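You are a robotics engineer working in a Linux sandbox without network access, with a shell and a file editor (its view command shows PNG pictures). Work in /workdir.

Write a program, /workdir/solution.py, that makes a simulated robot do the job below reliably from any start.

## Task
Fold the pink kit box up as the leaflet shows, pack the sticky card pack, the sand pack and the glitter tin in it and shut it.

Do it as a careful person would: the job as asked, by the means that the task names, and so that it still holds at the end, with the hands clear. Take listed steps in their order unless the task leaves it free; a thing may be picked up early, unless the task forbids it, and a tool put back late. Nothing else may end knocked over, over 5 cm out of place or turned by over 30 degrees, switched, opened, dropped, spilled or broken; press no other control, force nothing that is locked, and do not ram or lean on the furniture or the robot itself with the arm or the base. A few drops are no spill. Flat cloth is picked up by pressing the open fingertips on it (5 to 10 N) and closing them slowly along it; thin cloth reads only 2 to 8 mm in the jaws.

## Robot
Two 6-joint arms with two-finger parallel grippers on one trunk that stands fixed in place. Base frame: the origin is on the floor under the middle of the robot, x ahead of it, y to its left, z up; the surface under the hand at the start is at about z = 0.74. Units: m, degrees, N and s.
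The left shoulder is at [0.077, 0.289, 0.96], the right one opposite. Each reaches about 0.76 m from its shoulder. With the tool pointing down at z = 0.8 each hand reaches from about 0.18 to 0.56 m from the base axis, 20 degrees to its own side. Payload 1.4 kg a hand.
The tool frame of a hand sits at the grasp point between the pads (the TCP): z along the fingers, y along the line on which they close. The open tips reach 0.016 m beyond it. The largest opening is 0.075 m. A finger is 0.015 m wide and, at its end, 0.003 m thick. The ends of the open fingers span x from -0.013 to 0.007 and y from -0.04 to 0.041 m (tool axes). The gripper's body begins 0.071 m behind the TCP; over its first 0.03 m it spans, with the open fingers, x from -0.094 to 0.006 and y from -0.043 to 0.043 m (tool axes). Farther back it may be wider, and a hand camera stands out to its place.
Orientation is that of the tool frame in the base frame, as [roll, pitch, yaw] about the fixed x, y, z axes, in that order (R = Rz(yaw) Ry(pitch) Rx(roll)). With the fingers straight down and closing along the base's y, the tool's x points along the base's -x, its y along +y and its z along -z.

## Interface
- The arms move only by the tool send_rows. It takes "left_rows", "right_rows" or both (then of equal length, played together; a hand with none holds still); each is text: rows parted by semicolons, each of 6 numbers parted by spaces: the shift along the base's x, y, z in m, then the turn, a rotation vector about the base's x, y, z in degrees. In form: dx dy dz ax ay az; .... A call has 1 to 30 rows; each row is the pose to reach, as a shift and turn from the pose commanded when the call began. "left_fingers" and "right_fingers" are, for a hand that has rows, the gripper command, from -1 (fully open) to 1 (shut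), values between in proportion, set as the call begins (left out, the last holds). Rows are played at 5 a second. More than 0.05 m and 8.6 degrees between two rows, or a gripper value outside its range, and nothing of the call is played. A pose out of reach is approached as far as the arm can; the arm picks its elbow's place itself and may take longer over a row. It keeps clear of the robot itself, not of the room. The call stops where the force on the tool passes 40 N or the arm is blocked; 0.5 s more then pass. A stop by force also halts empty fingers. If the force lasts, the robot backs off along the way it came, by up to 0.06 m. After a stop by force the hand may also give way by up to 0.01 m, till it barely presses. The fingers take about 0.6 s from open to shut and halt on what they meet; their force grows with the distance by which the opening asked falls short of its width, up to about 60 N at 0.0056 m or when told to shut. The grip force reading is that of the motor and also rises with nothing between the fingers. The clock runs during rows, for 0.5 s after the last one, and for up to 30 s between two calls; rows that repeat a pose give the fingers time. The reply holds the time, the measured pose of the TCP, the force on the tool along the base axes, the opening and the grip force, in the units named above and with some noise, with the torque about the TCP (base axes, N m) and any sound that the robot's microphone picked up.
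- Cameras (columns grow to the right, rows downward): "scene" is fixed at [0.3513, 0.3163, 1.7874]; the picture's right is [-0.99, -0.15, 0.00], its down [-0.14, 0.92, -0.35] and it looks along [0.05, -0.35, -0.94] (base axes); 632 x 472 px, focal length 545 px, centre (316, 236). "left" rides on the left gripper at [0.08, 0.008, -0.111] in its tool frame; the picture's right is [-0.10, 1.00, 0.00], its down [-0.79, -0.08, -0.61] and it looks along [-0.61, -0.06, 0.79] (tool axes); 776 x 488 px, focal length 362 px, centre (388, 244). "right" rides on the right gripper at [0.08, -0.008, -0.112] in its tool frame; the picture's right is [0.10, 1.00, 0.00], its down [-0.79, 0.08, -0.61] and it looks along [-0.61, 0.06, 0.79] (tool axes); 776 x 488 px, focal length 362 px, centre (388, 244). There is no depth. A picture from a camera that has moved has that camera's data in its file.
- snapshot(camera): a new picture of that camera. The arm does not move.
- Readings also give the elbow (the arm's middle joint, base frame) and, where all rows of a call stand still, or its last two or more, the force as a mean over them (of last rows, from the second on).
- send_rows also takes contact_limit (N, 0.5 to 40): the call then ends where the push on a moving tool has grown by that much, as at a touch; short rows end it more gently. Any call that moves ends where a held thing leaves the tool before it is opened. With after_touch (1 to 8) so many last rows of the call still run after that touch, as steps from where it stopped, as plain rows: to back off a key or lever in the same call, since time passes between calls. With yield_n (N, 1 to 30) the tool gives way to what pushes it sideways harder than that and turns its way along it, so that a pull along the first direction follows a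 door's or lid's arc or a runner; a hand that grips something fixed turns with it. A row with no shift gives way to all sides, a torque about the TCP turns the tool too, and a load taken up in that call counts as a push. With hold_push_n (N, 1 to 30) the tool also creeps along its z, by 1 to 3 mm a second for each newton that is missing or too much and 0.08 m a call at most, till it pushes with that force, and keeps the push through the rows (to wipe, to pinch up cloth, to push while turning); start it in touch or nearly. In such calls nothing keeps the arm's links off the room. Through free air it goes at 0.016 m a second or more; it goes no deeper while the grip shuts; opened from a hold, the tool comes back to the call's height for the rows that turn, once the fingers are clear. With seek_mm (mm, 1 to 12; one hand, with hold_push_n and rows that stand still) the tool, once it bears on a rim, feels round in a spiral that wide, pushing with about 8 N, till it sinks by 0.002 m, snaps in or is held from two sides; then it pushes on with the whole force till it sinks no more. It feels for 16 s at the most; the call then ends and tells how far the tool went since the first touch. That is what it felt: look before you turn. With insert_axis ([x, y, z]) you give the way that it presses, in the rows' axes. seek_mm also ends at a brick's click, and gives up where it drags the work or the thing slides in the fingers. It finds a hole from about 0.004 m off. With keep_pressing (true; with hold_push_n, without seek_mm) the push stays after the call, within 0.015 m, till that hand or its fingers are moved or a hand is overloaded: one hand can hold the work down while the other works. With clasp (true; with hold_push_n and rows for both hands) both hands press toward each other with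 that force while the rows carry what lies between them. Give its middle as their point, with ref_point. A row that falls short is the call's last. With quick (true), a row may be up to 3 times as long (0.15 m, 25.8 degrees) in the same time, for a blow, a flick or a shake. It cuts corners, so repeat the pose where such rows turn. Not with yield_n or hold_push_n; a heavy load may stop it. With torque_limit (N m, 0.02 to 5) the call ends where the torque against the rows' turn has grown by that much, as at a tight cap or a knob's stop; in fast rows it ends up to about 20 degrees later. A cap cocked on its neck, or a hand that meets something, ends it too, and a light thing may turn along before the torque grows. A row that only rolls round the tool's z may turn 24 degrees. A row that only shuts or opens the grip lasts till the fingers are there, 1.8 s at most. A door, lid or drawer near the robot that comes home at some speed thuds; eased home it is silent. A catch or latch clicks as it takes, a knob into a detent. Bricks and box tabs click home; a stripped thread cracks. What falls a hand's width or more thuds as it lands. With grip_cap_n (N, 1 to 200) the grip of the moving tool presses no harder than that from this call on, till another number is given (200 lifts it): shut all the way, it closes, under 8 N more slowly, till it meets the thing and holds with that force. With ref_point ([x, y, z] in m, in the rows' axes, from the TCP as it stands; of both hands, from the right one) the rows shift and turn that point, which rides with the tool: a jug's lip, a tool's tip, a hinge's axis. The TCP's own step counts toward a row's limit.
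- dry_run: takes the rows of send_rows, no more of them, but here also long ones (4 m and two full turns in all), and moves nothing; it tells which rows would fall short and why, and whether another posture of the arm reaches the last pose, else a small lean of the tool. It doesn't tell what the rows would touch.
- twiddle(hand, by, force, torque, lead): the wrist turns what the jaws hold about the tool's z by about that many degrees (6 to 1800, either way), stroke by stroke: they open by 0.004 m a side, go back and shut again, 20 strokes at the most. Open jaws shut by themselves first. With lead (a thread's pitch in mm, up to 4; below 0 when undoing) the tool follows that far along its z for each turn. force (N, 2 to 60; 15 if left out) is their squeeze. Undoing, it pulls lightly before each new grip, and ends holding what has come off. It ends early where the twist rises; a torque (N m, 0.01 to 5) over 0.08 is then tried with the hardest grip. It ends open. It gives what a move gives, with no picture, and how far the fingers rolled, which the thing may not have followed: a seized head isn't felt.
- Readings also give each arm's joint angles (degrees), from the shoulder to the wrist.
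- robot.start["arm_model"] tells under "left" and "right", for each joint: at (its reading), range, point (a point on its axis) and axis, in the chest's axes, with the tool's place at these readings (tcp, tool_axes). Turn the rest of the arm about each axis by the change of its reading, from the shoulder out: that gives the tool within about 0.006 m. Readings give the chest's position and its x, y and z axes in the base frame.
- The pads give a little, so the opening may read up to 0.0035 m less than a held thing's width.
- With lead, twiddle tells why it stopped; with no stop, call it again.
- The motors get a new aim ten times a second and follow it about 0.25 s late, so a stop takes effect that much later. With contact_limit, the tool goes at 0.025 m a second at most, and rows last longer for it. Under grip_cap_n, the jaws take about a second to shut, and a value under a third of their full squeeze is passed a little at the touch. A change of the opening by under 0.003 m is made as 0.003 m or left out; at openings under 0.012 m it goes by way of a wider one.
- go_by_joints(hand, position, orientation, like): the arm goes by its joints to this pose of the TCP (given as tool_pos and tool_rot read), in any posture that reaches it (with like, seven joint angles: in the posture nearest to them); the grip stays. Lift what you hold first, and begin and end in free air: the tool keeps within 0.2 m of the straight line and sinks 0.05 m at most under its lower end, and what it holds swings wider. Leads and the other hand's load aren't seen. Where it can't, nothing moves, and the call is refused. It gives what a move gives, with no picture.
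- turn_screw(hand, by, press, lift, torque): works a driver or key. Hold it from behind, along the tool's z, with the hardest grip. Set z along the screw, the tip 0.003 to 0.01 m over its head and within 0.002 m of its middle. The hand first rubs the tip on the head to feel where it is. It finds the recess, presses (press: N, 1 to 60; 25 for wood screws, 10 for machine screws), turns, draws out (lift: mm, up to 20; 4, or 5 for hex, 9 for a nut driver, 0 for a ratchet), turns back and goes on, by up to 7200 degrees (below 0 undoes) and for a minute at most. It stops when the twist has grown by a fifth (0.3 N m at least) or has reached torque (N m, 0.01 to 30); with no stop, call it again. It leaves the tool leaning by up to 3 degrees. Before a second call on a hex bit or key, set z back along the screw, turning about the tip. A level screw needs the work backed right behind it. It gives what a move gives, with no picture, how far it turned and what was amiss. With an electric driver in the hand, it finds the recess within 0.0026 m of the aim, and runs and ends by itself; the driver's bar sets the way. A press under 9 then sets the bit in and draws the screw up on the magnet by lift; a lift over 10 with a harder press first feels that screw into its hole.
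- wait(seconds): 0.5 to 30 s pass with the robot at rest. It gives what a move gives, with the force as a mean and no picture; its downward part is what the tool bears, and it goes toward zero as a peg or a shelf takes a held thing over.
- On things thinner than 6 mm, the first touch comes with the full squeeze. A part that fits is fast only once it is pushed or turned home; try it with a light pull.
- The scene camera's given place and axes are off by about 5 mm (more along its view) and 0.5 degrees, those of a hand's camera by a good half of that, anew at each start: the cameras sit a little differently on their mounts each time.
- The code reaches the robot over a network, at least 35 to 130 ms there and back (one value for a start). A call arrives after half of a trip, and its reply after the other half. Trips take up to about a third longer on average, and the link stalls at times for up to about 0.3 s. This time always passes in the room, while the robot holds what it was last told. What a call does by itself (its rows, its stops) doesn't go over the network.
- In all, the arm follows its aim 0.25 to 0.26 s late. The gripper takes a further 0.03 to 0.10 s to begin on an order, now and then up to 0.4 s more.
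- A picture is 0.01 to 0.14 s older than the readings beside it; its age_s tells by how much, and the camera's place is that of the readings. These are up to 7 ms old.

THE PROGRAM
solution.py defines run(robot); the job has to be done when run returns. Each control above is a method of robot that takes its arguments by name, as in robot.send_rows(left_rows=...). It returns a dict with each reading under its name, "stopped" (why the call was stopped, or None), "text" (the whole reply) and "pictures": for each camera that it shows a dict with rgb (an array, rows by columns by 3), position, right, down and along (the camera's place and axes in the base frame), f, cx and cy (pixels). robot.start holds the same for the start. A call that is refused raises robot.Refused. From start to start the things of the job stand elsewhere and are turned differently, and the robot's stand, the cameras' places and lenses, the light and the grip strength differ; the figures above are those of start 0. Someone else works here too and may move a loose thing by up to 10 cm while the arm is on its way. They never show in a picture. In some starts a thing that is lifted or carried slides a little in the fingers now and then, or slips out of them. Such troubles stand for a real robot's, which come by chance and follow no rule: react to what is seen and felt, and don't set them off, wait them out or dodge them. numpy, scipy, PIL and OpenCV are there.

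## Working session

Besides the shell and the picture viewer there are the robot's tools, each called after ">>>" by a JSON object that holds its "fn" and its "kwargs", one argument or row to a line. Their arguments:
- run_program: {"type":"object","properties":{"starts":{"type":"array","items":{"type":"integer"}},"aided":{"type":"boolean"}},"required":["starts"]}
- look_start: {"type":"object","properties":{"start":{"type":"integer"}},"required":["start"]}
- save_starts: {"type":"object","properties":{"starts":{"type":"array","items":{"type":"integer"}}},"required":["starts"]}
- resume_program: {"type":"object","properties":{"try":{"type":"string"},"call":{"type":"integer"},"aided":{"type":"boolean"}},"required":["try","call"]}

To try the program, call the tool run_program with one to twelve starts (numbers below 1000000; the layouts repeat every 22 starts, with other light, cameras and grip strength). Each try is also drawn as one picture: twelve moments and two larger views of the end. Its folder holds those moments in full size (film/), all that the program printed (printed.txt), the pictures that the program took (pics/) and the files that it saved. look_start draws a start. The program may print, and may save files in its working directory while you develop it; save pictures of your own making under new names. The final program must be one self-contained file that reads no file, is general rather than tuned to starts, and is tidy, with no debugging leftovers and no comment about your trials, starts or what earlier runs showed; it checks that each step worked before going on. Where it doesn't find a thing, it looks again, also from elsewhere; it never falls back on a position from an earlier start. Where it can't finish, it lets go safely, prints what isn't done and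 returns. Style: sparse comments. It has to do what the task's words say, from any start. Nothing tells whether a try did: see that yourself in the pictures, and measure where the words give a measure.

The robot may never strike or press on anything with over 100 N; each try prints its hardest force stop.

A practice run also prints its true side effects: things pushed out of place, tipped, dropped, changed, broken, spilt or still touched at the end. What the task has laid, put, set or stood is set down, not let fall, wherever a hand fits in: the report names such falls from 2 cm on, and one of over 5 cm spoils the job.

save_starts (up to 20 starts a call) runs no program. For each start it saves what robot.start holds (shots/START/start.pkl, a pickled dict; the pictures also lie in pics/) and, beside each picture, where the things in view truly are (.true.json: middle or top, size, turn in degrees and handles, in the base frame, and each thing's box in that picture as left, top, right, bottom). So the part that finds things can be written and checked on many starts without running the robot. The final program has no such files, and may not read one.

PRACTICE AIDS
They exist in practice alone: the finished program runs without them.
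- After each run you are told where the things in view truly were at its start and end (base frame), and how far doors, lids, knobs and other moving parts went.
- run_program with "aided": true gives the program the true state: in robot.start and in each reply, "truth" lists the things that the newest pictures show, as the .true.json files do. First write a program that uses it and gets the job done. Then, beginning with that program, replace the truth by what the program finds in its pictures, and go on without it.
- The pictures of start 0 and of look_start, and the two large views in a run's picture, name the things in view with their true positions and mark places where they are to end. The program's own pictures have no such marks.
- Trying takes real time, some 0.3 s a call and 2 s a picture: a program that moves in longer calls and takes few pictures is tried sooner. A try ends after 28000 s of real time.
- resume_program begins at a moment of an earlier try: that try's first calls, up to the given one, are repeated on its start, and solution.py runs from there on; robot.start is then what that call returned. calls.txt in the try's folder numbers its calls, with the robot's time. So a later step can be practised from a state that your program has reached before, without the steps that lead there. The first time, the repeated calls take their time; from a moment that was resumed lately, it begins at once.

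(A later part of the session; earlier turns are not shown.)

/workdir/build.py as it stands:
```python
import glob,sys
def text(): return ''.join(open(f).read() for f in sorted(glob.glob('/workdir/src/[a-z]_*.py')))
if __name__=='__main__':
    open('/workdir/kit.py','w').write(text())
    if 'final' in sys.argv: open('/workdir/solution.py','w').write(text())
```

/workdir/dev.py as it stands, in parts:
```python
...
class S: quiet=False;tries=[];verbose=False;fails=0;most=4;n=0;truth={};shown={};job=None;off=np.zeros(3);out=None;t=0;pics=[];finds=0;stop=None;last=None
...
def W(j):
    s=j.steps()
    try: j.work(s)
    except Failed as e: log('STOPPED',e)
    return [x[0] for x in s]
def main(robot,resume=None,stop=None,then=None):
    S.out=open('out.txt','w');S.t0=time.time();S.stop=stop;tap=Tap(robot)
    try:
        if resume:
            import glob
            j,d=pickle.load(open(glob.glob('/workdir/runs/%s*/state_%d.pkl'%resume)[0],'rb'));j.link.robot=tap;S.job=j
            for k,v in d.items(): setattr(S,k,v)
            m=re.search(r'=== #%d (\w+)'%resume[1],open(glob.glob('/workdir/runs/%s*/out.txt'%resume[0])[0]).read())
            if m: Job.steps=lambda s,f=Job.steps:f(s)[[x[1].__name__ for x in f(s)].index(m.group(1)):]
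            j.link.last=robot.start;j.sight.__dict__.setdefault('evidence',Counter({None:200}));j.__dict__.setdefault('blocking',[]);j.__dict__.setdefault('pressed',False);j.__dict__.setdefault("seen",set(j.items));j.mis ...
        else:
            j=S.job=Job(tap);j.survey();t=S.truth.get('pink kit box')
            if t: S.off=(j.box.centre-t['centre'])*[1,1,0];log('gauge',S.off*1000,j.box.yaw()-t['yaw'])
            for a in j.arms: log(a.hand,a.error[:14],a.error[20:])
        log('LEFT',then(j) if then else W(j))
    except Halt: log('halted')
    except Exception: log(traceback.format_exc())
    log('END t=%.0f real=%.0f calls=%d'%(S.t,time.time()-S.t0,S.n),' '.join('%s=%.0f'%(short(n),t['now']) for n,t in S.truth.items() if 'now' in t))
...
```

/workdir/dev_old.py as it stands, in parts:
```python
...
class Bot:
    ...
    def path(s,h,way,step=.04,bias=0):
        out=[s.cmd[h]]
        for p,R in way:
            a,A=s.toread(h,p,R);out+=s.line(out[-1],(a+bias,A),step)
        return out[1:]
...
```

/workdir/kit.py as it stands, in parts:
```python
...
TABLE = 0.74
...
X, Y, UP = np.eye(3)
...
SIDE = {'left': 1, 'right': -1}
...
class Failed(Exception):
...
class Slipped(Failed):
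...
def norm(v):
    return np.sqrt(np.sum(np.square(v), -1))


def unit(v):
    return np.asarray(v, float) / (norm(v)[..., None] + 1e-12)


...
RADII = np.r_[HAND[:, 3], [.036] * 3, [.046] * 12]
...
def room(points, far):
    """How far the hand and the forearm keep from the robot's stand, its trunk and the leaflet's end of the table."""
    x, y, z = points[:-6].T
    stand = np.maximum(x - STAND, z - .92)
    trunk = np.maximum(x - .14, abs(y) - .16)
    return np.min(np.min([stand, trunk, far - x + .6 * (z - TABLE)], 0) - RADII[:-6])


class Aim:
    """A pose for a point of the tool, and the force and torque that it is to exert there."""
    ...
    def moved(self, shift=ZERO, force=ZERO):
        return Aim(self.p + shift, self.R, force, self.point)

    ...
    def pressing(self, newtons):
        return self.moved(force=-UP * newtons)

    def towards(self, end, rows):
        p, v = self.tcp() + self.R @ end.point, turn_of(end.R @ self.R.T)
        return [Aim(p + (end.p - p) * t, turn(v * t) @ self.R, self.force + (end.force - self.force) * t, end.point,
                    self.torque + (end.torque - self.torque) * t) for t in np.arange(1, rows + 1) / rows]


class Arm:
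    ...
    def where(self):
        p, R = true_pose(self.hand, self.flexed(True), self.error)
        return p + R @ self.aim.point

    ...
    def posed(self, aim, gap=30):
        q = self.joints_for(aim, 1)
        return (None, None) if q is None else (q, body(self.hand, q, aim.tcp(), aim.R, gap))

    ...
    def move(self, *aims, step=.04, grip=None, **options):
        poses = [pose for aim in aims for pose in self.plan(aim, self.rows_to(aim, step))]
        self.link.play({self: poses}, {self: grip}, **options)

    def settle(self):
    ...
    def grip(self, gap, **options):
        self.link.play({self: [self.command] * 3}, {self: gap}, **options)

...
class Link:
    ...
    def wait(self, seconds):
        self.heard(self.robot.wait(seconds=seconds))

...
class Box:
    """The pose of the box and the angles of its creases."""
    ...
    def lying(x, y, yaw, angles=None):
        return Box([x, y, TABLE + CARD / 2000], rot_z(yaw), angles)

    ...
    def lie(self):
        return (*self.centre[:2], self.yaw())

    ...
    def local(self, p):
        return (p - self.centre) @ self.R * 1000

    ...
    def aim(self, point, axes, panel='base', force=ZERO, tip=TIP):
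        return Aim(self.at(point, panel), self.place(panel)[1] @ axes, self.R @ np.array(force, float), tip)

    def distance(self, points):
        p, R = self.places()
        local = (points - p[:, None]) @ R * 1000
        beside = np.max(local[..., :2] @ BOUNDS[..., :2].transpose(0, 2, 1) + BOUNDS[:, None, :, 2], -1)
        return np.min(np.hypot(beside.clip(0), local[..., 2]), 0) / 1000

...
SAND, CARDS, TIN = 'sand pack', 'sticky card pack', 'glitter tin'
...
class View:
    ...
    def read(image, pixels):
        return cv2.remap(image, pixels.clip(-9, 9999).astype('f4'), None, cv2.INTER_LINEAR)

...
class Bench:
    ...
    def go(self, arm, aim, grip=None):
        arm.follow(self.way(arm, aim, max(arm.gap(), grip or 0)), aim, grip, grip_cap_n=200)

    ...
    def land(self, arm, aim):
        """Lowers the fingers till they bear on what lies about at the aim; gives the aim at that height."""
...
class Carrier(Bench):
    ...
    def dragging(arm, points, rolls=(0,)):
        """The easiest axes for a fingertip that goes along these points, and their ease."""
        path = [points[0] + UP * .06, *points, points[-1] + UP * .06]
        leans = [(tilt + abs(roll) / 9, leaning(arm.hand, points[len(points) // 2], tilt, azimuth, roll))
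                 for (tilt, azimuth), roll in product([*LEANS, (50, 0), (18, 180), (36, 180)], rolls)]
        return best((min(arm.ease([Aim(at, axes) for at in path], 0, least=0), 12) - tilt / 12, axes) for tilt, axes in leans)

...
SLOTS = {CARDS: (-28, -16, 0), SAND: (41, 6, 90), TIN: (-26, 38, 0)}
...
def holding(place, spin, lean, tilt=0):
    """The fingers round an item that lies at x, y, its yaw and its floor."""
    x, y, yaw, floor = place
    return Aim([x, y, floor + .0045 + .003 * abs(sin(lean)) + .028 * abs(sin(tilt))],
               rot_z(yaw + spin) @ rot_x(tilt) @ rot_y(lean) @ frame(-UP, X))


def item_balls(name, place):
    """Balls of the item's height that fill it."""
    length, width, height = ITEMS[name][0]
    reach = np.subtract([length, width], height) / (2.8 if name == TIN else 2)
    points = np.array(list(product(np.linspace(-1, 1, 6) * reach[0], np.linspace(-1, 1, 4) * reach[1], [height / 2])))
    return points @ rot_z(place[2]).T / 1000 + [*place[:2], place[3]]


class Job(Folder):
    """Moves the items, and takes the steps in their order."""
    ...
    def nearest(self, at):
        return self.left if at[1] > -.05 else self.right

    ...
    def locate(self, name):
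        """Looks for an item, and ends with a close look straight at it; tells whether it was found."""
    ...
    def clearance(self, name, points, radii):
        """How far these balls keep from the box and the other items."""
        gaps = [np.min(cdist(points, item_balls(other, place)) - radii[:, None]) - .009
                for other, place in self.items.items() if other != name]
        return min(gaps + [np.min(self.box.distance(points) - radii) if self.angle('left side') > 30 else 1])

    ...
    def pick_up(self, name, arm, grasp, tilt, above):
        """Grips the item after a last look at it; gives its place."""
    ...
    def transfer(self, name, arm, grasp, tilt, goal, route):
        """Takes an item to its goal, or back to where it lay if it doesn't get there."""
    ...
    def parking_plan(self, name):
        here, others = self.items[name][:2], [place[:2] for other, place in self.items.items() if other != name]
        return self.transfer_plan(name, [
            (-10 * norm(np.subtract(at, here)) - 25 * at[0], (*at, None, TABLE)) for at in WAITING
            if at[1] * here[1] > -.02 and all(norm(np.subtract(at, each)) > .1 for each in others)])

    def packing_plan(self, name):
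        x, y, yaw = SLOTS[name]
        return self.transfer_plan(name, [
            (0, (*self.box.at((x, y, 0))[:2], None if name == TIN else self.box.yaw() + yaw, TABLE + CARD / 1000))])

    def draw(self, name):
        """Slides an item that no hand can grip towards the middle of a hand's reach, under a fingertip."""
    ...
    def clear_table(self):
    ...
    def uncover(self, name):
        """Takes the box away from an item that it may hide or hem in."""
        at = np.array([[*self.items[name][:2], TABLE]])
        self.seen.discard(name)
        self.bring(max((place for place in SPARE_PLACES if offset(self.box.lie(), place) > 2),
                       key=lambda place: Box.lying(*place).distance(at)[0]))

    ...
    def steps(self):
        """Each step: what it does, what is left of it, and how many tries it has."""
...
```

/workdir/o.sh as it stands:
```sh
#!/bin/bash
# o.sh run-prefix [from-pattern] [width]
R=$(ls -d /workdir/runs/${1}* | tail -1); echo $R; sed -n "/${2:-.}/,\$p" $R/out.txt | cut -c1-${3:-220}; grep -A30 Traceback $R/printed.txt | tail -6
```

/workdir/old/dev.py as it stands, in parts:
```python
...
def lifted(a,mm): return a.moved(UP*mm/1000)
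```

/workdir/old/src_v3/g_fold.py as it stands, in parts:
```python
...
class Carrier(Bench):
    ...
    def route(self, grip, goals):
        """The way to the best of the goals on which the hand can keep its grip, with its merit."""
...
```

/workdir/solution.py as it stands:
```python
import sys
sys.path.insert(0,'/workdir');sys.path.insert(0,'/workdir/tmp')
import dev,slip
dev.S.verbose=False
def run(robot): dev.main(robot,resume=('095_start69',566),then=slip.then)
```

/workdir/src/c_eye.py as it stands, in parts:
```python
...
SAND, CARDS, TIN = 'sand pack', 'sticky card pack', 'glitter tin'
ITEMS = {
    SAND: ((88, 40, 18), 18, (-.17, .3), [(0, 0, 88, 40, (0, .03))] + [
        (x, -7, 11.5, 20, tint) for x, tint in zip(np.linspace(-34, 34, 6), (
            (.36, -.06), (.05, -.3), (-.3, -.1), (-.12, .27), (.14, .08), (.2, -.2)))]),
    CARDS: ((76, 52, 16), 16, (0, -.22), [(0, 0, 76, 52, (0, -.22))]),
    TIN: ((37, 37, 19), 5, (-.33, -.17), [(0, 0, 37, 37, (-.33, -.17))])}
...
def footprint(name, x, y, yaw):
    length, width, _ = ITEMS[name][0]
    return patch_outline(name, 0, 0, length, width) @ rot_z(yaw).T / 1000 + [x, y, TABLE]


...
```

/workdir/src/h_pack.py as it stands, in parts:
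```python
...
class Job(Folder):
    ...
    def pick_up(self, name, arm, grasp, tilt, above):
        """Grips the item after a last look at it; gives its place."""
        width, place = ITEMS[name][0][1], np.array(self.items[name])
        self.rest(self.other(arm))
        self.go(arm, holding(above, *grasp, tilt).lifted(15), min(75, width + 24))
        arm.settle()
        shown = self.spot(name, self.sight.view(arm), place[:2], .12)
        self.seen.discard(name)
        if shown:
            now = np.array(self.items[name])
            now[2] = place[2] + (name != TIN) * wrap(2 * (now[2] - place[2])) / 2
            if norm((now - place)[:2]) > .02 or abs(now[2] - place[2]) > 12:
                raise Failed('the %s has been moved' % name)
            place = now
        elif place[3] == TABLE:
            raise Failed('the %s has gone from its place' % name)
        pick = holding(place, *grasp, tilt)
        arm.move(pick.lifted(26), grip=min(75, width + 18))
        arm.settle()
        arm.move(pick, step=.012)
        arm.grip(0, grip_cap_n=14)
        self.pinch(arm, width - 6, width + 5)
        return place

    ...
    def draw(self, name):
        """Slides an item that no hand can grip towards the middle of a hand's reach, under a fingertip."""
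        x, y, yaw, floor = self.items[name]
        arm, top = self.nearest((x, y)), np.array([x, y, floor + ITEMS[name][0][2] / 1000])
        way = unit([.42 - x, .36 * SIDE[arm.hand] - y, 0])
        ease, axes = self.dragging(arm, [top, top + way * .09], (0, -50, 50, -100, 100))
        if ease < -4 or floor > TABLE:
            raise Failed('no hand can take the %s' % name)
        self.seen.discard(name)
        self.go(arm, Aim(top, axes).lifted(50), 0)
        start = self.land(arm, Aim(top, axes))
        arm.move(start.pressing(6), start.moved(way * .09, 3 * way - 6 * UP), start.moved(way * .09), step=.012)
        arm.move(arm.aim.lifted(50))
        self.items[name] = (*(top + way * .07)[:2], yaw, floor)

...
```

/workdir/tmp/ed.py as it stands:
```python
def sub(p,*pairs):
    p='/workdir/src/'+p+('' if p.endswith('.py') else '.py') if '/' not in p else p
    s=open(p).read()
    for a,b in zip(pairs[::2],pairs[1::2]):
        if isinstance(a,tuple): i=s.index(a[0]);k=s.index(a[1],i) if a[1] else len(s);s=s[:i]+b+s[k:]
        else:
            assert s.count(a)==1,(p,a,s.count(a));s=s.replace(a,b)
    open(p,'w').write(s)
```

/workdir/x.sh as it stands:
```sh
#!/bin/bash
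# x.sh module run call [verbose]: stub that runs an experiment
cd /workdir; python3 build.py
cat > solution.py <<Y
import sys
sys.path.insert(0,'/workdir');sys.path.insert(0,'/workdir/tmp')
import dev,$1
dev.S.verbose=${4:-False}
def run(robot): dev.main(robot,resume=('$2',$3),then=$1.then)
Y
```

```bash
cd /workdir && cat > tmp/e107.py <<'E'
import sys;sys.path.insert(0,'/workdir/tmp')
from ed import sub
sub('h_pack',
("    def transfer_plan(","        for _, arm, grasp, tilt, goal in ranked"),
'''    def cramped(self, name, arm, aim, play):
        """By how many mm the hand, with this play round the item, lacks ample room."""
        return max(0, 4 - 1000 * self.clearance(name, arm.posed(aim, ITEMS[name][0][1] + play)[1], RADII))

    def transfer_plan(self, name, goals):
        """The best hand, grasp and route that take the item to one of the goals."""
        place, width = self.items[name], ITEMS[name][0][1]
        options = []
        for arm, spin, lean, tilt in product(
                self.arms, range(0, 360, 30 if name == TIN else 180), (0, 12, 24, 36, 48, -12), (0, 10, -10)):
            pick = holding(place, spin, lean, tilt)
            ease = min(arm.ease([pick, pick.lifted(35)], width + 18, least=0), 12)
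            if ease <= 0 or (lack := self.cramped(name, arm, pick, 14)) > 5 and self.inside(name):
                continue
            for worth, (x, y, yaw, floor) in goals:
                for change in np.arange(-270, 271, 30) if yaw is None else (yaw - place[2]) % 180 + np.array([-360, -180, 0, 180]):
                    goal = np.array([x, y, place[2] + change, floor])
                    put = holding(goal, spin, lean)
                    value = worth - lack - abs(lean) / 8 - abs(tilt) / 2 - abs(change) / 50
                    if abs(change) <= 270 and (end := arm.ease([put, put.lifted(60)], width, least=0)) > 0:
                        options.append((value + min(ease, end) - self.cramped(name, arm, put, 7), arm, (spin, lean), tilt, goal))
''',
("    def unpacked(","    def uncover("),
'''    def inside(self, name):
        corners = self.box.local(footprint(name, *self.items[name][:3]))[:, :2]
        return np.all(corners > (-75, -56)) and np.all(corners < (75, 66))

    def unpacked(self):
        return [name for name in SLOTS if name in self.fallen or name not in self.seen or not self.inside(name)]

''',
("        if not self.locate(name):\n            self.uncover","    def steps("),
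'''        if not self.locate(name):
            return self.uncover(name)
        if name not in self.unpacked():
            return
        self.fallen.discard(name)
        if plan := self.packing_plan(name) or not self.inside(name) and self.parking_plan(name):
            self.transfer(name, *plan)
        elif np.min(Box.lying(*self.box.lie()).distance(item_balls(name, self.items[name]))) > .06:
            self.draw(name)
        elif not self.inside(name):
            self.uncover(name)

''',
"""goal[2], goal[3])
            raise
""","""goal[2], goal[3])
            self.fallen.add(name)
            raise
""")
sub('f_bench',"self.items, self.seen, self.missed, self.blocking = {}, set(), [], []","self.items, self.seen, self.fallen, self.missed, self.blocking = {}, set(), set(), [], []")
E
python3 tmp/e107.py; sed -i "s/j.__dict__.setdefault('pressed',False);/j.__dict__.setdefault('pressed',False);j.__dict__.setdefault('fallen',set());/" dev.py; python3 build.py; grep -n "def footprint" -A6 src/c_eye.py; sed -n '/def search_item/,/^def /p' src/c_eye.py; python3 tmp/rt2.py 1 20 | cut -c1-66;  sed -n '/def tucked/,$p' src/g_fold.py | head -0
```

```text
95:def footprint(name, x, y, yaw):
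96-    length, width, _ = ITEMS[name][0]
97-    return patch_outline(name, 0, 0, length, width) @ rot_z(yaw).T / 1000 + [x, y, TABLE]
98-
99-
100-def patch_outline(name, x, y, length, width):
101-    if name == TIN:
def search_item(view, name, centre, reach, hidden=0):
    """Looks for an item on the table, then on the card."""
    centre = np.array(centre[:2], float)
    return match_item(view, name, centre, reach, TABLE, hidden) or match_item(view, name, centre, reach, TABLE + CARD / 1000, hidden)


class Rims:
    """The rims of the panels that a view should show, where pink ends or a cut edge crosses it."""

    def __init__(self, box, view, chosen=slice(None)):
        p, R = box.places()
        panel, cut = RIM_PANEL[chosen], RIM_CUT[chosen]
        point = p[panel] + (R[panel] @ RIM_POINT[chosen, :, None])[..., 0]
        out, up = (R[panel] @ RIM_OUT[chosen, :, None])[..., 0], R[panel][..., 2]
        pixel, depth = view.project(point)
        along, outwards, upwards = (view.project(point + v * .0012)[0] - pixel for v in (np.cross(up, out), out, up))
        normal = unit(along)[:, ::-1] * [1, -1]
        normal *= np.where(dot(outwards, normal) < 0, -1, 1)[:, None]
        half = abs(dot(upwards, normal))
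        band = cut & (dot(view.position - point, out) > 0)
        inner = np.where(band, -half, half)
        probes = np.vstack([pixel + normal * s[:, None] for s in (inner.clip(max=0) - 2, half + 2.5, 0 * half)])
        before, beyond, through = np.split(box.hit(view.position, view.rays(probes)), 3, 1)
        before, beyond = np.isfinite(before).any(0), np.isfinite(beyond).any(0)
        through[panel, np.arange(len(panel))] = np.inf
        use = (depth > .04) & (through.min(0) > depth - .002) & (view.read(view.free, pixel[None])[0] > .99)
        use &= (before != beyond) | (before & band & (half > .45))
        use &= norm(along) > .3 * view.f * .0012 / depth.clip(.01)
        thin = before & beyond & (half < 1.2)
        self.view = view
        self.panel, self.point, self.pixel, self.normal = panel[use], point[use], pixel[use], normal[use]
        self.drops, self.rises = before[use, None], beyond[use, None]
        self.inner, self.outer = np.where(thin, -1.2, inner)[use, None], np.where(thin, 1.2, half)[use, None]
        slope = np.c_[self.normal, -dot(self.normal, self.pixel - view.middle) / view.f]
        self.slope = slope @ view.axes.T * view.f / depth[use, None]

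    def response(self, shifts):
        """How much each rim's pattern is seen at each shift across it."""
        if not len(self.pixel):
            return np.zeros((0, len(shifts)))

        def at(image, offset):
            return self.view.read(image, self.pixel[:, None] + self.normal[:, None] * (offset + shifts)[..., None])
        pink, free = self.view.pink, self.view.free
        drop = (at(pink, self.inner - 1.2) - at(pink, self.inner + 1.2)).clip(0, 1)
        rise = (at(pink, self.outer + 1.2) - at(pink, self.outer - 1.2)).clip(0, 1)
        both = np.sqrt(drop * rise) * 1.3
        seen = at(free, self.inner - 1.2) * at(free, self.outer + 1.2) > .99
        return np.where(self.drops & self.rises, both, np.where(self.drops, drop, rise)) * seen

    def offsets(self, reach):
        shifts = np.arange(-np.ceil(reach.max(initial=3)) - 2, reach.max(initial=3) + 2.1, .5)
        response = self.response(shifts)
        k = np.argmax(response * np.exp(-.5 * (shifts / reach[:, None]) ** 4), 1)
        peak = response[np.arange(len(k)), k]
        weight = (response - .6 * peak[:, None]).clip(0) * (abs(shifts - shifts[k, None]) < 2.3)
        return weight @ shifts / (weight.sum(1) + 1e-9), (peak > .2) & (abs(shifts[k]) < reach * 1.3)

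    def matched(self, within=1.5):
        return self.response(np.arange(-within, within + .1, .75)).max(1, initial=0) > .2

    def rates(self, box):
        """Pixels for each mm and degree of the box, of its creases and of the camera."""
        def turning(centre):
            return np.cross(self.point - centre, self.slope) * np.pi / 180
        p, R = box.places()
        creases = [turning(p[k] + R[k] @ crease / 1000) @ R[k] @ np.cross(way, UP)
                   for k, (_, crease, way, _) in enumerate(PANELS.values()) if k]
        return (np.c_[self.slope / 1000, turning(box.centre), np.transpose(creases) * MOVES[self.panel]],
                -np.c_[self.slope / 1000, turning(self.view.position)])


def fit_box(guess, views, box_sd, view_sd, rounds=8):
stic [  0.38  -0.46 -32.69] right (180, 12) 0.3s xmin 0.38 min 20 
stic [   0.48   -0.46 -104.41] right (0, 12) 0.4s xmin 0.44 min 20
sand [ 0.38 -0.46 -5.33] right (180, 0) 0.4s xmin 0.36 min 20 3:99
stic [   0.38    0.39 -100.91] left (0, 12) 0.3s xmin 0.38 min 20 
stic [  0.48  -0.46 -14.64] right (180, 12) 0.3s xmin 0.45 min 20 
sand [   0.43   -0.46 -102.49] right (0, 0) 0.4s xmin 0.36 min 20 
stic [  0.48  -0.46 108.85] right (0, 12) 0.3s xmin 0.44 min 20 3:
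stic [   0.38    0.39 -103.57] left (0, 12) 0.3s xmin 0.38 min 20 
sand [  0.48  -0.46 109.82] right (0, 0) 0.4s xmin 0.36 min 20 3:8
stic [   0.43   -0.46 -100.73] right (0, 12) 0.4s xmin 0.43 min 20
stic [   0.48   -0.46 -103.8 ] right (0, 12) 0.4s xmin 0.44 min 20
sand [  0.48   0.39 -99.66] left (180, 0) 0.3s xmin 0.37 min 20 3:
stic [  0.43  -0.46 -43.05] right (180, 12) 0.3s xmin 0.43 min 20 
stic [  0.43  -0.46 -95.91] right (180, 12) 0.4s xmin 0.43 min 20 
sand [ 0.48 -0.46 94.73] right (0, 0) 0.4s xmin 0.38 min 20 3:96 3
stic [  0.38   0.39 -98.67] left (0, 12) 0.3s xmin 0.38 min 20 3:9
stic [  0.38  -0.46 -77.83] right (180, 12) 0.3s xmin 0.38 min 20 
sand [   0.38   -0.46 -102.88] right (0, 0) 0.4s xmin 0.37 min 20 
stic [   0.43   -0.46 -132.23] right (0, 12) 0.4s xmin 0.43 min 20
stic [   0.38    0.39 -107.8 ] left (0, 12) 0.3s xmin 0.38 min 20 
```

```bash
cd /workdir && cat > tmp/e108.py <<'E'
import sys;sys.path.insert(0,'/workdir/tmp')
from ed import sub
sub('h_pack',
"> 5 and self.inside(name):","> 5 and place[3] > TABLE:",
("    def inside(","    def uncover("),
'''    def unpacked(self):
        def packed(name):
            """Whether it lies in the box and leaves room for the lid's wings and flap."""
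            corners = self.box.local(footprint(name, *self.items[name][:3]))[:, :2]
            return np.all(corners > (-71, -52)) and np.all(corners < (71, 66))
        return [name for name in SLOTS if name in self.fallen or name not in self.seen or not packed(name)]

''',
("        self.fallen.discard(name)\n","    def steps("),
'''        self.fallen.discard(name)
        in_box = self.items[name][3] > TABLE
        if plan := self.packing_plan(name) or not in_box and self.parking_plan(name):
            self.transfer(name, *plan)
        elif in_box:
            self.draw(name, self.box.at((*SLOTS[name][:2], 0)))
        elif np.min(Box.lying(*self.box.lie()).distance(item_balls(name, self.items[name]))) < .06:
            self.uncover(name)
        else:
            self.draw(name)

''',
("    def draw(","    def clear_table("),
'''    def draw(self, name, towards=None):
        """Slides an item that no hand can grip under a fingertip; towards the middle of a hand's reach, unless told."""
        x, y, yaw, floor = self.items[name]
        arm, top = self.nearest((x, y)), np.array([x, y, floor + ITEMS[name][0][2] / 1000])
        way = np.r_[((.42, .36 * SIDE[arm.hand]) if towards is None else towards[:2]) - top[:2], 0]
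        way *= min(1, .09 / norm(way))
        ease, axes = self.dragging(arm, [top, top + way], (0, -50, 50, -100, 100))
        if ease < -4:
            raise Failed('no hand can take the %s' % name)
        self.seen.discard(name)
        self.go(arm, Aim(top, axes).lifted(50), 0)
        start = self.land(arm, Aim(top, axes))
        arm.move(start.pressing(4), start.moved(way, 2 * unit(way) - 4 * UP), start.moved(way), step=.012)
        arm.move(arm.aim.lifted(50))
        self.items[name] = (*(top + way)[:2], yaw, floor)

''')
E
python3 tmp/e108.py; cat > tmp/slip2.py <<'E'
import dev
from kit import *
def then(self):
    f=Job.transfer;done=[]
    def transfer(self,name,arm,grasp,tilt,goal,route):
        if name in done: return f(self,name,arm,grasp,tilt,goal,route)
        done.append(name)
        place=self.pick_up(name,arm,grasp,tilt,route[0]);pick=holding(place,*grasp,tilt)
        at={CARDS:(-22,-31,0),SAND:(52,10,0),TIN:(10,250,0)}[name]
        p=self.box.at(at);end=np.r_[p[:2],goal[2],route[-1,3]]
        if name==TIN: end=route[len(route)*2//3]
        arm.move(pick.lifted(15),*[holding(e,*grasp) for e in (route if name!=TIN else route[:len(route)*2//3])],holding(end,*grasp),step=.03);arm.settle()
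        arm.grip(70);self.link.wait(1)
        self.items[name]=(*arm.where()[:2],goal[2],goal[3]);self.fallen.add(name)
        raise Slipped('sabotage')
    Job.transfer=transfer;dev.S.most=8
    return dev.W(self)
E
sed -i 's/pack=10/pack=14/' dev.py; ./x.sh slip2 095_start69 566
```

```text
(no output)
```

>>> {"fn": "resume_program", "kwargs": {
  "try": "095_start69",
  "call": 566,
  "aided": true
}}

```text
start 69: the program ran to its end; ended at 1172 s after 240 calls; force stops 0; side effects: none; picture: runs/105_start69/film.png
truly, at the start (base frame, m): pink kit box middle [0.337, -0.063, 0.741], turned -117.0 degrees; sticky card pack middle [0.31, -0.341, 0.748], turned -173.0 degrees; pink kit box inside top [0.339, -0.063, 0.743], turned -117.0 degrees; sand pack middle [0.358, 0.359, 0.749], turned 105.0 degrees; glitter tin middle [0.582, 0.167, 0.749], turned 111.0 degrees; pink kit box right side middle [0.292, -0.151, 0.741], turned to -0.0 degrees (shut 90.0, open 0.0); pink kit box right back ear middle [0.373, -0.192, 0.741], turned to 0.0 degrees (shut 90.0, open 0.0); pink kit box back wall middle [0.419, -0.105, 0.741], turned to -0.0 degrees (shut 90.0, open 0.0); pink kit box front wall middle [0.256, -0.02, 0.741], turned to -0.0 degrees (shut 90.0, open 0.0); pink kit box right front ear middle [0.208, -0.107, 0.741], turned to -0.0 degrees (shut 90.0, open 0.0); pink kit box wall top middle [0.233, -0.009, 0.741], turned to -0.0 degrees (shut 90.0, open 0.0); pink kit box left front ear middle [0.299, 0.069, 0.741], turned to -0.0 degrees (shut 90.0, open 0.0); pink kit box left side middle [0.383, 0.026, 0.741], turned to -0.0 degrees (shut 90.0, open 0.0); pink kit box inner wall middle [0.21, 0.003, 0.741], turned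 to 0.0 degrees (shut 90.0, open 0.0); pink kit box left back ear middle [0.464, -0.016, 0.741], turned to 0.0 degrees (shut 90.0, open 0.0); pink kit box right lid wing middle [0.458, -0.225, 0.741], turned to 0.0 degrees (shut 90.0, open 0.0)
truly, at the end (base frame, m): pink kit box middle [0.531, -0.187, 0.741], turned -149.0 degrees; sticky card pack middle [0.534, -0.147, 0.751], turned -149.0 degrees; pink kit box inside top [0.532, -0.188, 0.743], turned -149.0 degrees; glitter tin middle [0.482, 0.393, 0.749], turned 112.0 degrees; pink kit box right side middle [0.465, -0.226, 0.764], turned to 88.8 degrees (shut 90.0, open 0.0); pink kit box right back ear middle [0.52, -0.269, 0.764], turned to 91.5 degrees (shut 90.0, open 0.0); pink kit box right lid wing middle [0.552, -0.364, 0.805], turned to 87.1 degrees (shut 90.0, open 0.0); pink kit box wall top middle [0.497, -0.13, 0.787], turned to 83.3 degrees (shut 90.0, open 0.0); pink kit box inner wall middle [0.499, -0.133, 0.765], turned to 95.8 degrees (shut 90.0, open 0.0); pink kit box front wall middle [0.495, -0.127, 0.764], turned to 89.4 degrees (shut 90.0, open 0.0); pink kit box back wall middle [0.577, -0.263, 0.752], turned to 26.8 degrees (shut 90.0, open 0.0); pink kit box lid middle [0.617, -0.33, 0.789], turned to -2.2 degrees (shut 90.0, open 0.0); pink kit box left back ear middle [0.609, -0.216, 0.764], turned to 90.9 degrees (shut 90.0, open 0.0); pink kit box lid flap middle [0.646, -0.379, 0.833], turned to 68.5 degrees (shut 90.0, open 0.0); pink kit box left side middle [0.597, -0.147, 0.764], turned to 88.8 degrees (shut 90.0, open 0.0); pink kit box left lid wing middle [0.677, -0.289, 0.805], turned to 87.5 degrees (shut 90.0, open 0.0)
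truly, parts that move: pink kit box right side turns from 90 (shut) to 0 (open) degrees: -0 at the start, -0 to 88.8 on the way, 88.8 at the end; pink kit box right back ear turns from 90 (shut) to 0 (open) degrees: 0 at the start, 0 to 91.5 on the way, 91.5 at the end; pink kit box back wall turns from 90 (shut) to 0 (open) degrees: -0 at the start, -0 to 30.3 on the way, 26.8 at the end; pink kit box front wall turns from 90 (shut) to 0 (open) degrees: -0 at the start, -0 to 89.4 on the way, 89.4 at the end; pink kit box right front ear turns from 90 (shut) to 0 (open) degrees: -0 at the start, -0 to 89.6 on the way, 89.6 at the end; pink kit box wall top turns from 90 (shut) to 0 (open) degrees: -0 at the start, -0 to 83.7 on the way, 83.3 at the end; pink kit box left front ear turns from 90 (shut) to 0 (open) degrees: -0 at the start, -0 to -0 on the way, -0 at the end; pink kit box left side turns from 90 (shut) to 0 (open) degrees: -0 at the start, -0 to 88.8 on the way, 88.8 at the end
Trouble: sabotage
Trouble: the left hand missed its grip
```

```bash
cd /workdir && ./o.sh 105 . 170 | grep -v "settle:" | head -120
```

```text
/workdir/runs/105_start69
=== #567 pack  t=843 real=1 [421 -17 -180]
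#571 spot scp right [375 -455 7 740] err [-2 0] 0 
#574 spot scp right [376 -454 7 740] err [-1 1] 0 
#581 pack:2274 R e[0 1 -3] F[1 1 13] g51.2 scp=[445 18 810 -179 1]
#584 grip:384>pack R e[5 5 -8] F[1 0 14] g70.2 scp=[442 15 751 -180 0]
!!! FAILED  sabotage pack:2274>transfer:15
#592 look slr 0.97 moved[1 0] -0.0 err[0 1] -1  
=== #593 pack  t=880 real=38 [419 -17 -180]
#597 spot scp left [445 8 0 742] err [2 -3] 0 
#601 spot scp left [445 10 0 742] err [2 -1] 0 
#602 pick_up:2157>transfer L e[8 -5 5] F[-2 1 -4] g70.0 iw=98
#605 pick_up:2159>transfer L e[12 -26 22] F[-5 5 -20] g70.9 q[39 62 54 64 108 34] miss[-0.  -1.8 -0.   6.2  3.6 -1.1] BOX=[419 -8 767 -180 22] scp=[442 28 763 -180 22] bw
#606 grip:384>pick_up L e[10 -25 23] F[-5 4 -25] g70.4 q[39 63 54 65 108 34] miss[ 0.1 -1.6 -0.6  6.4  3.9 -1.2]
#607 grip:384>pinch L e[10 -25 23] F[-5 4 -25] g70.4 q[39 63 54 65 108 34] miss[ 0.1 -1.6 -0.6  6.4  3.9 -1.2]
!!! FAILED  the left hand missed its grip pack:2274>transfer:6>transfer:2183>pick_up:2161>pinch:1349
#608 let_go:1365 L e[-1 1 6] F[0 0 -6] g67.8 BOX=[419 -10 761 -180 17]
#609 grip:384>let_go L e[-1 1 4] F[1 0 -8] g75.0 BOX=[419 -13 741 -180 0] scp=[442 19 751 -179 0] bw=27 iw=96 l=-2
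#614 look slr 0.97 moved[1 1] 0.4 err[1 1] 1  
=== #615 pack  t=906 real=66 [419 -18 -179]
#619 spot scp left [443 12 0 742] err [1 -3] -1 
#625 draw:2235>pack L e[0 0 0] F[-1 0 -3] g0.0 BOX=[422 -24 741 179 0] scp=[446 8 751 179 0]
#630 look slr 0.96 moved[-5 10] -1.5 err[-1 0] 0  
=== #631 pack  t=927 real=85 [424 -28 179]
#635 spot scp left [450 1 -2 742] err [3 -3] -1 
#641 draw:2235>pack L e[-2 3 1] F[-1 -1 -5] g0.0 BOX=[434 -43 741 -172 0] scp=[452 -7 751 -171 0]
#646 look slr 0.99 moved[-12 18] 9.0 err[-1 -1] 0  
=== #647 pack  t=948 real=105 [435 -46 -172]
#651 spot scp left [453 -13 8 742] err [1 -2] -1 
#657 draw:2235>pack L e[-4 4 1] F[1 -1 -1] g0.0 BOX=[445 -58 741 -176 0] scp=[466 -24 751 -176 0]
#662 look slr 0.99 moved[-8 17] -4.2 err[0 -1] -0  
=== #663 pack  t=967 real=126 [445 -61 -176]
#667 spot scp left [470 -31 3 742] err [3 -3] -1 
#673 draw:2235>pack L e[-3 2 2] F[0 1 -6] g0.0 BOX=[450 -71 741 -177 0] scp=[472 -37 751 -177 0]
#678 look slr 0.99 moved[-4 13] -1.3 err[1 -1] -0  
=== #679 pack  t=986 real=148 [450 -74 -177]
#683 spot scp left [473 -43 2 742] err [0 -2] -1 
#685 land:1336>draw L e[1 -1 2] F[-5 3 -19] g0.0
#689 draw:2235>pack L e[-2 0 1] F[-1 0 -4] g0.0 BOX=[454 -81 741 177 0] scp=[478 -50 751 177 0]
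#694 look slr 0.99 moved[-3 11] -5.3 err[2 -1] 0  
=== #695 pack  t=1005 real=171 [453 -84 177]
#699 spot scp right [479 -50 -3 742] err [0 3] 0 
#705 draw:2235>pack R e[-3 -4 1] F[1 1 1] g0.0 BOX=[464 -97 741 -174 0] scp=[483 -62 751 -174 0]
#710 look slr 0.99 moved[-11 17] 8.4 err[2 0] -0  
=== #711 pack  t=1029 real=193 [463 -101 -174]
#715 spot scp right [485 -66 6 742] err [1 0] 0 
#721 draw:2235>pack R e[-3 -2 1] F[1 1 4] g0.0 BOX=[477 -113 741 -165 0] scp=[490 -76 751 -165 0]
#726 look slr 0.99 moved[-12 17] 9.0 err[1 0] -0  
=== #727 pack  t=1053 real=215 [477 -117 -165]
#731 spot scp right [493 -79 14 742] err [2 1] -1 
#737 draw:2235>pack R e[1 1 0] F[0 0 5] g0.0 BOX=[484 -128 741 -166 0] scp=[498 -91 751 -165 0]
#742 look slr 0.99 moved[-3 17] -0.6 err[0 1] 0  
=== #743 pack  t=1077 real=234 [485 -133 -166]
#747 spot scp right [499 -91 14 742] err [0 3] -1 
#753 draw:2235>pack R e[-1 -1 0] F[0 0 1] g0.0 BOX=[495 -144 741 -166 0] scp=[509 -107 751 -165 0]
#758 look slr 0.99 moved[-7 18] 0.0 err[0 1] 0  
=== #759 pack  t=1101 real=253 [495 -148 -166]
#763 spot scp right [511 -109 13 742] err [1 2] -2 
#769 draw:2235>pack R e[1 2 1] F[0 -2 -1] g0.0 BOX=[504 -160 741 -166 0] scp=[518 -123 751 -166 0]
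#774 look slr 0.99 moved[-4 17] -0.4 err[1 0] -0 l+4  
=== #775 pack  t=1125 real=275 [503 -164 -166]
#779 spot scp right [520 -125 12 742] err [1 2] -2 
#785 draw:2235>pack R e[1 1 1] F[-1 -2 -3] g0.0 BOX=[519 -177 741 -157 0] scp=[527 -138 751 -157 0]
#790 look slr 0.98 moved[-9 20] 9.2 err[3 -1] -0 l+4  
=== #791 pack  t=1149 real=297 [517 -181 -157]
#795 spot scp right [528 -139 23 742] err [0 3] 0 
#801 draw:2235>pack R e[0 -4 1] F[0 1 3] g0.0 BOX=[531 -187 741 -149 0] scp=[534 -147 751 -149 0]
#806 look slr 0.99 moved[-9 14] 7.6 err[1 -1] -0  
STOPPED the step doesn't succeed
LEFT ['pack the items', 'shut the lid', 'press the lid home']
END t=1171 real=316 calls=806 rs=89 rbe=92 bw=27 fw=89 rfe=90 wt=83 ls=89 iw=96 lbe=91 lfe=90 rlw=87 l=-2 llw=88 lf=68
```

```bash
cd /workdir && cat > tmp/e109.py <<'E'
import sys;sys.path.insert(0,'/workdir/tmp')
from ed import sub
old=open('/workdir/old/src_101/h_pack.py').read()
draw=old[old.index("    def draw("):old.index("    def clear_table(")].replace("ease < -4 or floor > TABLE","ease < -4")
sub('h_pack',
"self.cramped(name, arm, pick, 14)) > 5 and","self.cramped(name, arm, pick, 18)) > 3 and",
("    def draw(","    def clear_table("),draw,
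("    def unpacked(","    def uncover("),
'''    def unpacked(self):
        return [name for name in SLOTS if name not in self.packed]

    def check_packed(self, name):
        """Sets an item down anew if it has fallen in or lies in the lid's way, and if the fingers fit round it."""
        corners = self.box.local(footprint(name, *self.items[name][:3]))[:, :2]
        amiss = name in self.fallen or np.any(corners < (-71, -54)) or np.any(corners > (71, 66))
        if amiss and (plan := self.packing_plan(name)):
            self.transfer(name, *plan)
        else:
            self.packed.add(name)

''',
("        if not self.locate(name):\n            return self.uncover","    def steps("),
'''        if not self.locate(name):
            self.uncover(name)
        elif self.items[name][3] > TABLE:
            self.check_packed(name)
        elif plan := self.packing_plan(name) or self.parking_plan(name):
            self.transfer(name, *plan)
        elif np.min(Box.lying(*self.box.lie()).distance(item_balls(name, self.items[name]))) < .06:
            self.uncover(name)
        else:
            self.draw(name)

''',
"        pick = holding(place, *grasp, tilt)\n        try:","        pick = holding(place, *grasp, tilt)\n        self.fallen.discard(name)\n        try:")
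sub('f_bench',"self.items, self.seen, self.fallen, self.missed, self.blocking = {}, set(), set(), [], []",
"self.items, self.seen, self.fallen, self.packed = {}, set(), set(), set()\n        self.missed, self.blocking = [], []")
E
python3 tmp/e109.py; sed -i "s/j.__dict__.setdefault('fallen',set());/j.__dict__.setdefault('fallen',set());j.__dict__.setdefault('packed',set());/" dev.py; sed -i 's/CARDS:(-22,-31,0),SAND:(52,10,0)/CARDS:(-26,-24,0),SAND:(36,10,0)/' tmp/slip2.py; ./x.sh slip2 095_start69 566
```

```text
(no output)
```

>>> {"fn": "resume_program", "kwargs": {
  "try": "095_start69",
  "call": 566,
  "aided": true
}}

```text
start 69: the program ran to its end; ended at 1149 s after 220 calls; force stops 0; side effects: kit sand was dropped, not set down; sand pack was let fall 6 cm into its place; picture: runs/106_start69/film.png
truly, at the start (base frame, m): pink kit box middle [0.337, -0.063, 0.741], turned -117.0 degrees; sticky card pack middle [0.31, -0.341, 0.748], turned -173.0 degrees; pink kit box inside top [0.339, -0.063, 0.743], turned -117.0 degrees; sand pack middle [0.358, 0.359, 0.749], turned 105.0 degrees; glitter tin middle [0.582, 0.167, 0.749], turned 111.0 degrees; pink kit box right side middle [0.292, -0.151, 0.741], turned to -0.0 degrees (shut 90.0, open 0.0); pink kit box right back ear middle [0.373, -0.192, 0.741], turned to 0.0 degrees (shut 90.0, open 0.0); pink kit box back wall middle [0.419, -0.105, 0.741], turned to -0.0 degrees (shut 90.0, open 0.0); pink kit box front wall middle [0.256, -0.02, 0.741], turned to -0.0 degrees (shut 90.0, open 0.0); pink kit box right front ear middle [0.208, -0.107, 0.741], turned to -0.0 degrees (shut 90.0, open 0.0); pink kit box wall top middle [0.233, -0.009, 0.741], turned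 to -0.0 degrees (shut 90.0, open 0.0); pink kit box left front ear middle [0.299, 0.069, 0.741], turned to -0.0 degrees (shut 90.0, open 0.0); pink kit box left side middle [0.383, 0.026, 0.741], turned to -0.0 degrees (shut 90.0, open 0.0); pink kit box inner wall middle [0.21, 0.003, 0.741], turned to 0.0 degrees (shut 90.0, open 0.0); pink kit box left back ear middle [0.464, -0.016, 0.741], turned to 0.0 degrees (shut 90.0, open 0.0); pink kit box right lid wing middle [0.458, -0.225, 0.741], turned to 0.0 degrees (shut 90.0, open 0.0)
truly, at the end (base frame, m): pink kit box inside top [0.42, -0.002, 0.743], turned -179.0 degrees; pink kit box wall top middle [0.419, 0.066, 0.787], turned to 81.0 degrees (shut 90.0, open 0.0); pink kit box back wall middle [0.42, -0.07, 0.764], turned to 89.6 degrees (shut 90.0, open 0.0); pink kit box front wall middle [0.419, 0.069, 0.764], turned to 89.4 degrees (shut 90.0, open 0.0); pink kit box inner wall middle [0.419, 0.062, 0.765], turned to 98.0 degrees (shut 90.0, open 0.0); pink kit box lid flap middle [0.419, 0.058, 0.765], turned to 88.1 degrees (shut 90.0, open 0.0); pink kit box right lid wing middle [0.347, -0.004, 0.768], turned to 87.6 degrees (shut 90.0, open 0.0); pink kit box lid middle [0.42, -0.006, 0.785], turned to 92.1 degrees (shut 90.0, open 0.0); pink kit box right side middle [0.343, -0.001, 0.764], turned to 89.3 degrees (shut 90.0, open 0.0); pink kit box left side middle [0.496, 0.0, 0.764], turned to 89.3 degrees (shut 90.0, open 0.0)
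truly, parts that move: pink kit box right side turns from 90 (shut) to 0 (open) degrees: -0 at the start, -0 to 89.3 on the way, 89.3 at the end; pink kit box right back ear turns from 90 (shut) to 0 (open) degrees: 0 at the start, 0 to 91.8 on the way, 91.5 at the end; pink kit box back wall turns from 90 (shut) to 0 (open) degrees: -0 at the start, -0 to 90.6 on the way, 89.6 at the end; pink kit box front wall turns from 90 (shut) to 0 (open) degrees: -0 at the start, -0 to 90.6 on the way, 89.4 at the end; pink kit box right front ear turns from 90 (shut) to 0 (open) degrees: -0 at the start, -0 to 89.6 on the way, 89.6 at the end; pink kit box wall top turns from 90 (shut) to 0 (open) degrees: -0 at the start, -0 to 81 on the way, 81 at the end; pink kit box left front ear turns from 90 (shut) to 0 (open) degrees: -0 at the start, -0 to -0 on the way, -0 at the end; pink kit box left side turns from 90 (shut) to 0 (open) degrees: -0 at the start, -0 to 89.3 on the way, 89.3 at the end
Trouble: sabotage
Trouble: sabotage
Trouble: sabotage
```

```bash
cd /workdir && ./o.sh 106 . 150 | grep -v "settle:" | head -70
```

```text
/workdir/runs/106_start69
=== #567 pack  t=843 real=1 [421 -17 -180]
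#571 spot scp right [375 -454 7 740] err [-2 1] 0 
#575 spot scp right [375 -454 7 740] err [-2 0] 0 
#582 pack:2278 R e[-1 0 -3] F[1 1 8] g51.2 scp=[449 11 809 -179 0]
#585 grip:384>pack R e[3 2 -3] F[0 1 8] g70.2 scp=[445 9 751 -180 0]
!!! FAILED  sabotage pack:2278>transfer:15
#593 look slr 0.96 moved[1 0] -0.1 err[0 1] -1  
=== #594 pack  t=881 real=35 [420 -17 -180]
#598 spot scp left [449 3 0 742] err [3 -2] 0 
#603 spot scp right [446 6 0 742] err [0 1] 0 
#610 transfer:2188>check_packed R e[-3 -1 -1] F[1 0 -1] g52.4 scp=[449 6 805 -180 9]
#614 look rs 0.96 moved[0 -2] 0.3 err[0 1] -1  
#618 transfer:2204>check_packed R e[3 2 -3] F[0 0 7] g52.4 scp=[445 3 755 -180 10]
#621 transfer:2206>check_packed R e[1 2 0] F[0 0 6] g51.9 scp=[447 4 752 -180 3]
#622 grip:384>transfer R e[0 2 1] F[1 -1 5] g58.7 scp=[447 4 751 -180 0]
#627 look slr 0.97 moved[0 0] -0.2 err[1 1] -1  
=== #628 pack  t=924 real=77 [420 -15 -180]
#632 spot scp left [452 -2 0 742] err [4 -2] 0 
#636 look slr 0.97 moved[0 -1] 0.4 err[1 0] -0  
=== #637 pack  t=935 real=88 [420 -14 -179]
#641 spot sp left [360 355 105 740] err [1 0] 0 
#645 spot sp left [360 356 105 740] err [2 1] 0 
#652 pack:2278 L e[-1 2 -1] F[1 0 -2] g39.3 sp=[385 -23 813 91 4]
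#655 grip:384>pack L e[0 0 0] F[0 0 2] g70.4 sp=[383 -20 752 91 0]
!!! FAILED  sabotage pack:2278>transfer:15
#660 look slr 0.97 moved[0 0] -0.1 err[0 0] -1  
=== #661 pack  t=969 real=122 [420 -14 -180]
#665 spot sp left [384 -24 91 742] err [0 0] 0 
#669 look slr 0.96 moved[1 0] 0.1 err[0 0] -0  
=== #670 pack  t=980 real=133 [419 -14 -179]
#674 spot gt left [483 389 0 740] err [0 -1] 68 
#678 spot gt left [483 390 0 740] err [0 0] 68 
#685 pack:2278 L e[-2 1 -1] F[1 0 0] g36.0 gt=[459 89 817 111 1]
#688 grip:384>pack L e[3 -3 -1] F[0 1 1] g70.0 gt=[437 109 749 112 0]
!!! FAILED  sabotage pack:2278>transfer:15
#693 look slr 0.96 moved[-1 0] -0.1 err[-1 0] -1  
=== #694 pack  t=1012 real=165 [421 -14 -180]
#698 spot gt left [439 105 0 740] err [1 0] 68 
#702 spot gt left [438 105 0 740] err [0 0] 68 
#709 transfer:2188>pack L e[-1 3 1] F[-1 1 -9] g36.0 gt=[449 -52 805 111 1]
#713 look ls 0.93 moved[0 -1] 0.3 err[-1 -1] -0 bw-9  
#717 transfer:2204>pack L e[3 -1 0] F[-1 0 -3] g36.0 gt=[445 -47 761 112 0]
#720 transfer:2206>pack L e[2 0 0] F[-1 1 -6] g36.0 gt=[445 -49 752 112 0]
#726 look slr 0.94 moved[0 0] -0.3 err[0 -1] -1  
=== #727 pack  t=1052 real=214 [421 -13 -180]
#731 spot gt right [445 -54 0 742] err [-1 -1] 68 
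#735 look slr 0.93 moved[0 1] -0.4 err[0 0] -1  
=== #736 shut  t=1065 real=226 [420 -14 -180]
#738 look l 0.98 moved[1 2] -0.2 err[1 2] -1  
#746 look rl 0.86 moved[2 3] 0.2 err[3 3] -1  
#747 stand_lid:1937>shut R e[5 -2 0] F[-2 -2 0] g0.0 bw=68 l=4
#748 stand_lid:1938>shut R e[-2 0 -4] F[1 -1 -2] g66.0 bw=91 l=44
#749 stand_lid:1940>shut R e[-3 1 -4] F[1 -1 -2] g65.8 iw=98 l=55
#752 look l 0.97 moved[-3 -1] -0.0 err[-2 4] -0  
#754 shut:1961 L e[1 2 1] F[0 0 1] g42.2 l=64
#757 shut:1965 L e[2 -3 -2] F[0 3 2] g42.2 R e[2 2 -6] F[0 -1 4] g66.0 l=68 lf=73
#758 shut:1965 L e[2 0 -2] F[-1 3 3] g42.3 R e[2 2 -5] F[0 -2 4] g66.0 bw=89 lf=95
#759 shut:1965 L e[2 0 -2] F[-1 4 2] g42.3 R e[2 2 -5] F[0 -3 4] g66.1 lf=110
#760 shut:1965 L e[2 0 -3] F[-1 3 4] g42.3 R e[2 2 -5] F[-1 -3 4] g66.1 l=76 lf=112
#761 shut:1965 L e[2 0 -3] F[-1 3 6] g42.3 R e[2 2 -5] F[-1 -3 4] g66.1 l=80
#762 shut:1965 L e[-1 4 -3] F[1 -2 3] g42.2 R e[2 1 -5] F[0 1 4] g65.8 BOX=[420 -5 741 -180 0] scp=[448 9 751 180 0] sp=[384 -15 752 91 0] gt=[445 -44
#763 shut:1968 L e[-2 7 -2] F[0 -3 8] g42.2 l=84
#764 press_home:1977>shut L e[-1 1 -4] F[0 -1 5] g42.2 BOX=[420 -1 741 -179 0] scp=[447 13 751 -180 0] sp=[383 -11 752 91 0] gt=[445 -40 752 112 0] l=
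#772 look slr 0.99 moved[-1 -7] 0.2 err[-2 -1] -1 wt+8 iw-8 6.9s 
=== #773 press_lid  t=1128 real=328 [422 -4 -180]
#775 look l 0.88 moved[1 1] 0.3 err[-1 0] -1 wt+8 iw-8  
#786 look slr 0.99 moved[0 0] 0.2 err[-1 -1] -0 wt+8 iw-8 6.9s 
LEFT []
END t=1148 real=356 calls=786 rs=89 rbe=92 bw=90 fw=89 rfe=90 wt=81 ls=89 iw=98 lbe=92 lfe=90 rlw=88 l=92 llw=88 lf=88
```

```bash
cd /workdir && cat > tmp/e110.py <<'E'
import sys;sys.path.insert(0,'/workdir/tmp')
from ed import sub
sub('h_pack',
"def item_balls(",'''def opening(name, place):
    """How far the fingers open round an item: less inside the box."""
    return ITEMS[name][0][1] + (9 if place[3] > TABLE else 18)


def item_balls(''',
("    def cramped(","    def transfer_plan("),
'''    def cramped(self, name, arm, aim, gap):
        """By how many mm the open hand lacks ample room at an item."""
        return max(0, 4 - 1000 * self.clearance(name, arm.posed(aim, gap - 2)[1], RADII))

''',
"        place, width = self.items[name], ITEMS[name][0][1]\n        options = []\n","        place, options = self.items[name], []\n",
"pick.lifted(35)], width + 18, least=0)","pick.lifted(35)], opening(name, place), least=0)",
"self.cramped(name, arm, pick, 18)) > 3 and","self.cramped(name, arm, pick, opening(name, place))) > 5 and",
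"put.lifted(60)], width, least=0)) > 0:\n                        options.append((value + min(ease, end) - self.cramped(name, arm, put, 7), arm, (spin, lean), tilt, goal))",
"put.lifted(60)], opening(name, goal), least=0)) > 0:\n                        value += min(ease, end) - self.cramped(name, arm, put, opening(name, goal))\n                        options.append((value, arm, (spin, lean), tilt, goal))",
"        arm.move(pick.lifted(26), grip=min(75, width + 18))\n        arm.settle()\n",
"        arm.grip(opening(name, place))\n        arm.move(pick.lifted(26))\n        arm.settle()\n",
"        if amiss and (plan := self.packing_plan(name)):\n",
"        if amiss and self.regrips[name] < 3 and (plan := self.packing_plan(name)):\n            self.regrips[name] += 1\n")
sub('f_bench',"self.packed = {}, set(), set(), set()","self.packed, self.regrips = {}, set(), set(), set(), Counter()")
E
python3 tmp/e110.py; sed -i "s/j.__dict__.setdefault('packed',set());/j.__dict__.setdefault('packed',set());j.__dict__.setdefault('regrips',Counter());/" dev.py; sed -i 's/CARDS:(-26,-24,0),SAND:(36,10,0)/CARDS:(-28,-18,0),SAND:(41,6,0)/; s/if name==TIN: end=.*/if name==TIN: end=route[-1]/; s/(route if name!=TIN else route\[:len(route)\*2\/\/3\])/route/' tmp/slip2.py; ./x.sh slip2 095_start87 557; python3 tmp/rt2.py 1 8 | cut -c1-66
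```

```text
stic [  0.38  -0.46 -32.69] right (180, 12) 0.3s xmin 0.38 min 20 
stic [   0.48   -0.46 -104.41] right (0, 12) 0.4s xmin 0.44 min 20
sand [ 0.38 -0.46 -5.33] right (180, 0) 0.4s xmin 0.36 min 20 3:99
stic [   0.38    0.39 -100.91] left (0, 12) 0.3s xmin 0.38 min 20 
stic [  0.48  -0.46 -14.64] right (180, 12) 0.3s xmin 0.45 min 20 
sand [   0.43   -0.46 -102.49] right (0, 0) 0.4s xmin 0.36 min 20 
stic [  0.48  -0.46 108.85] right (0, 12) 0.3s xmin 0.44 min 20 3:
stic [   0.38    0.39 -103.57] left (0, 12) 0.3s xmin 0.38 min 20 
```

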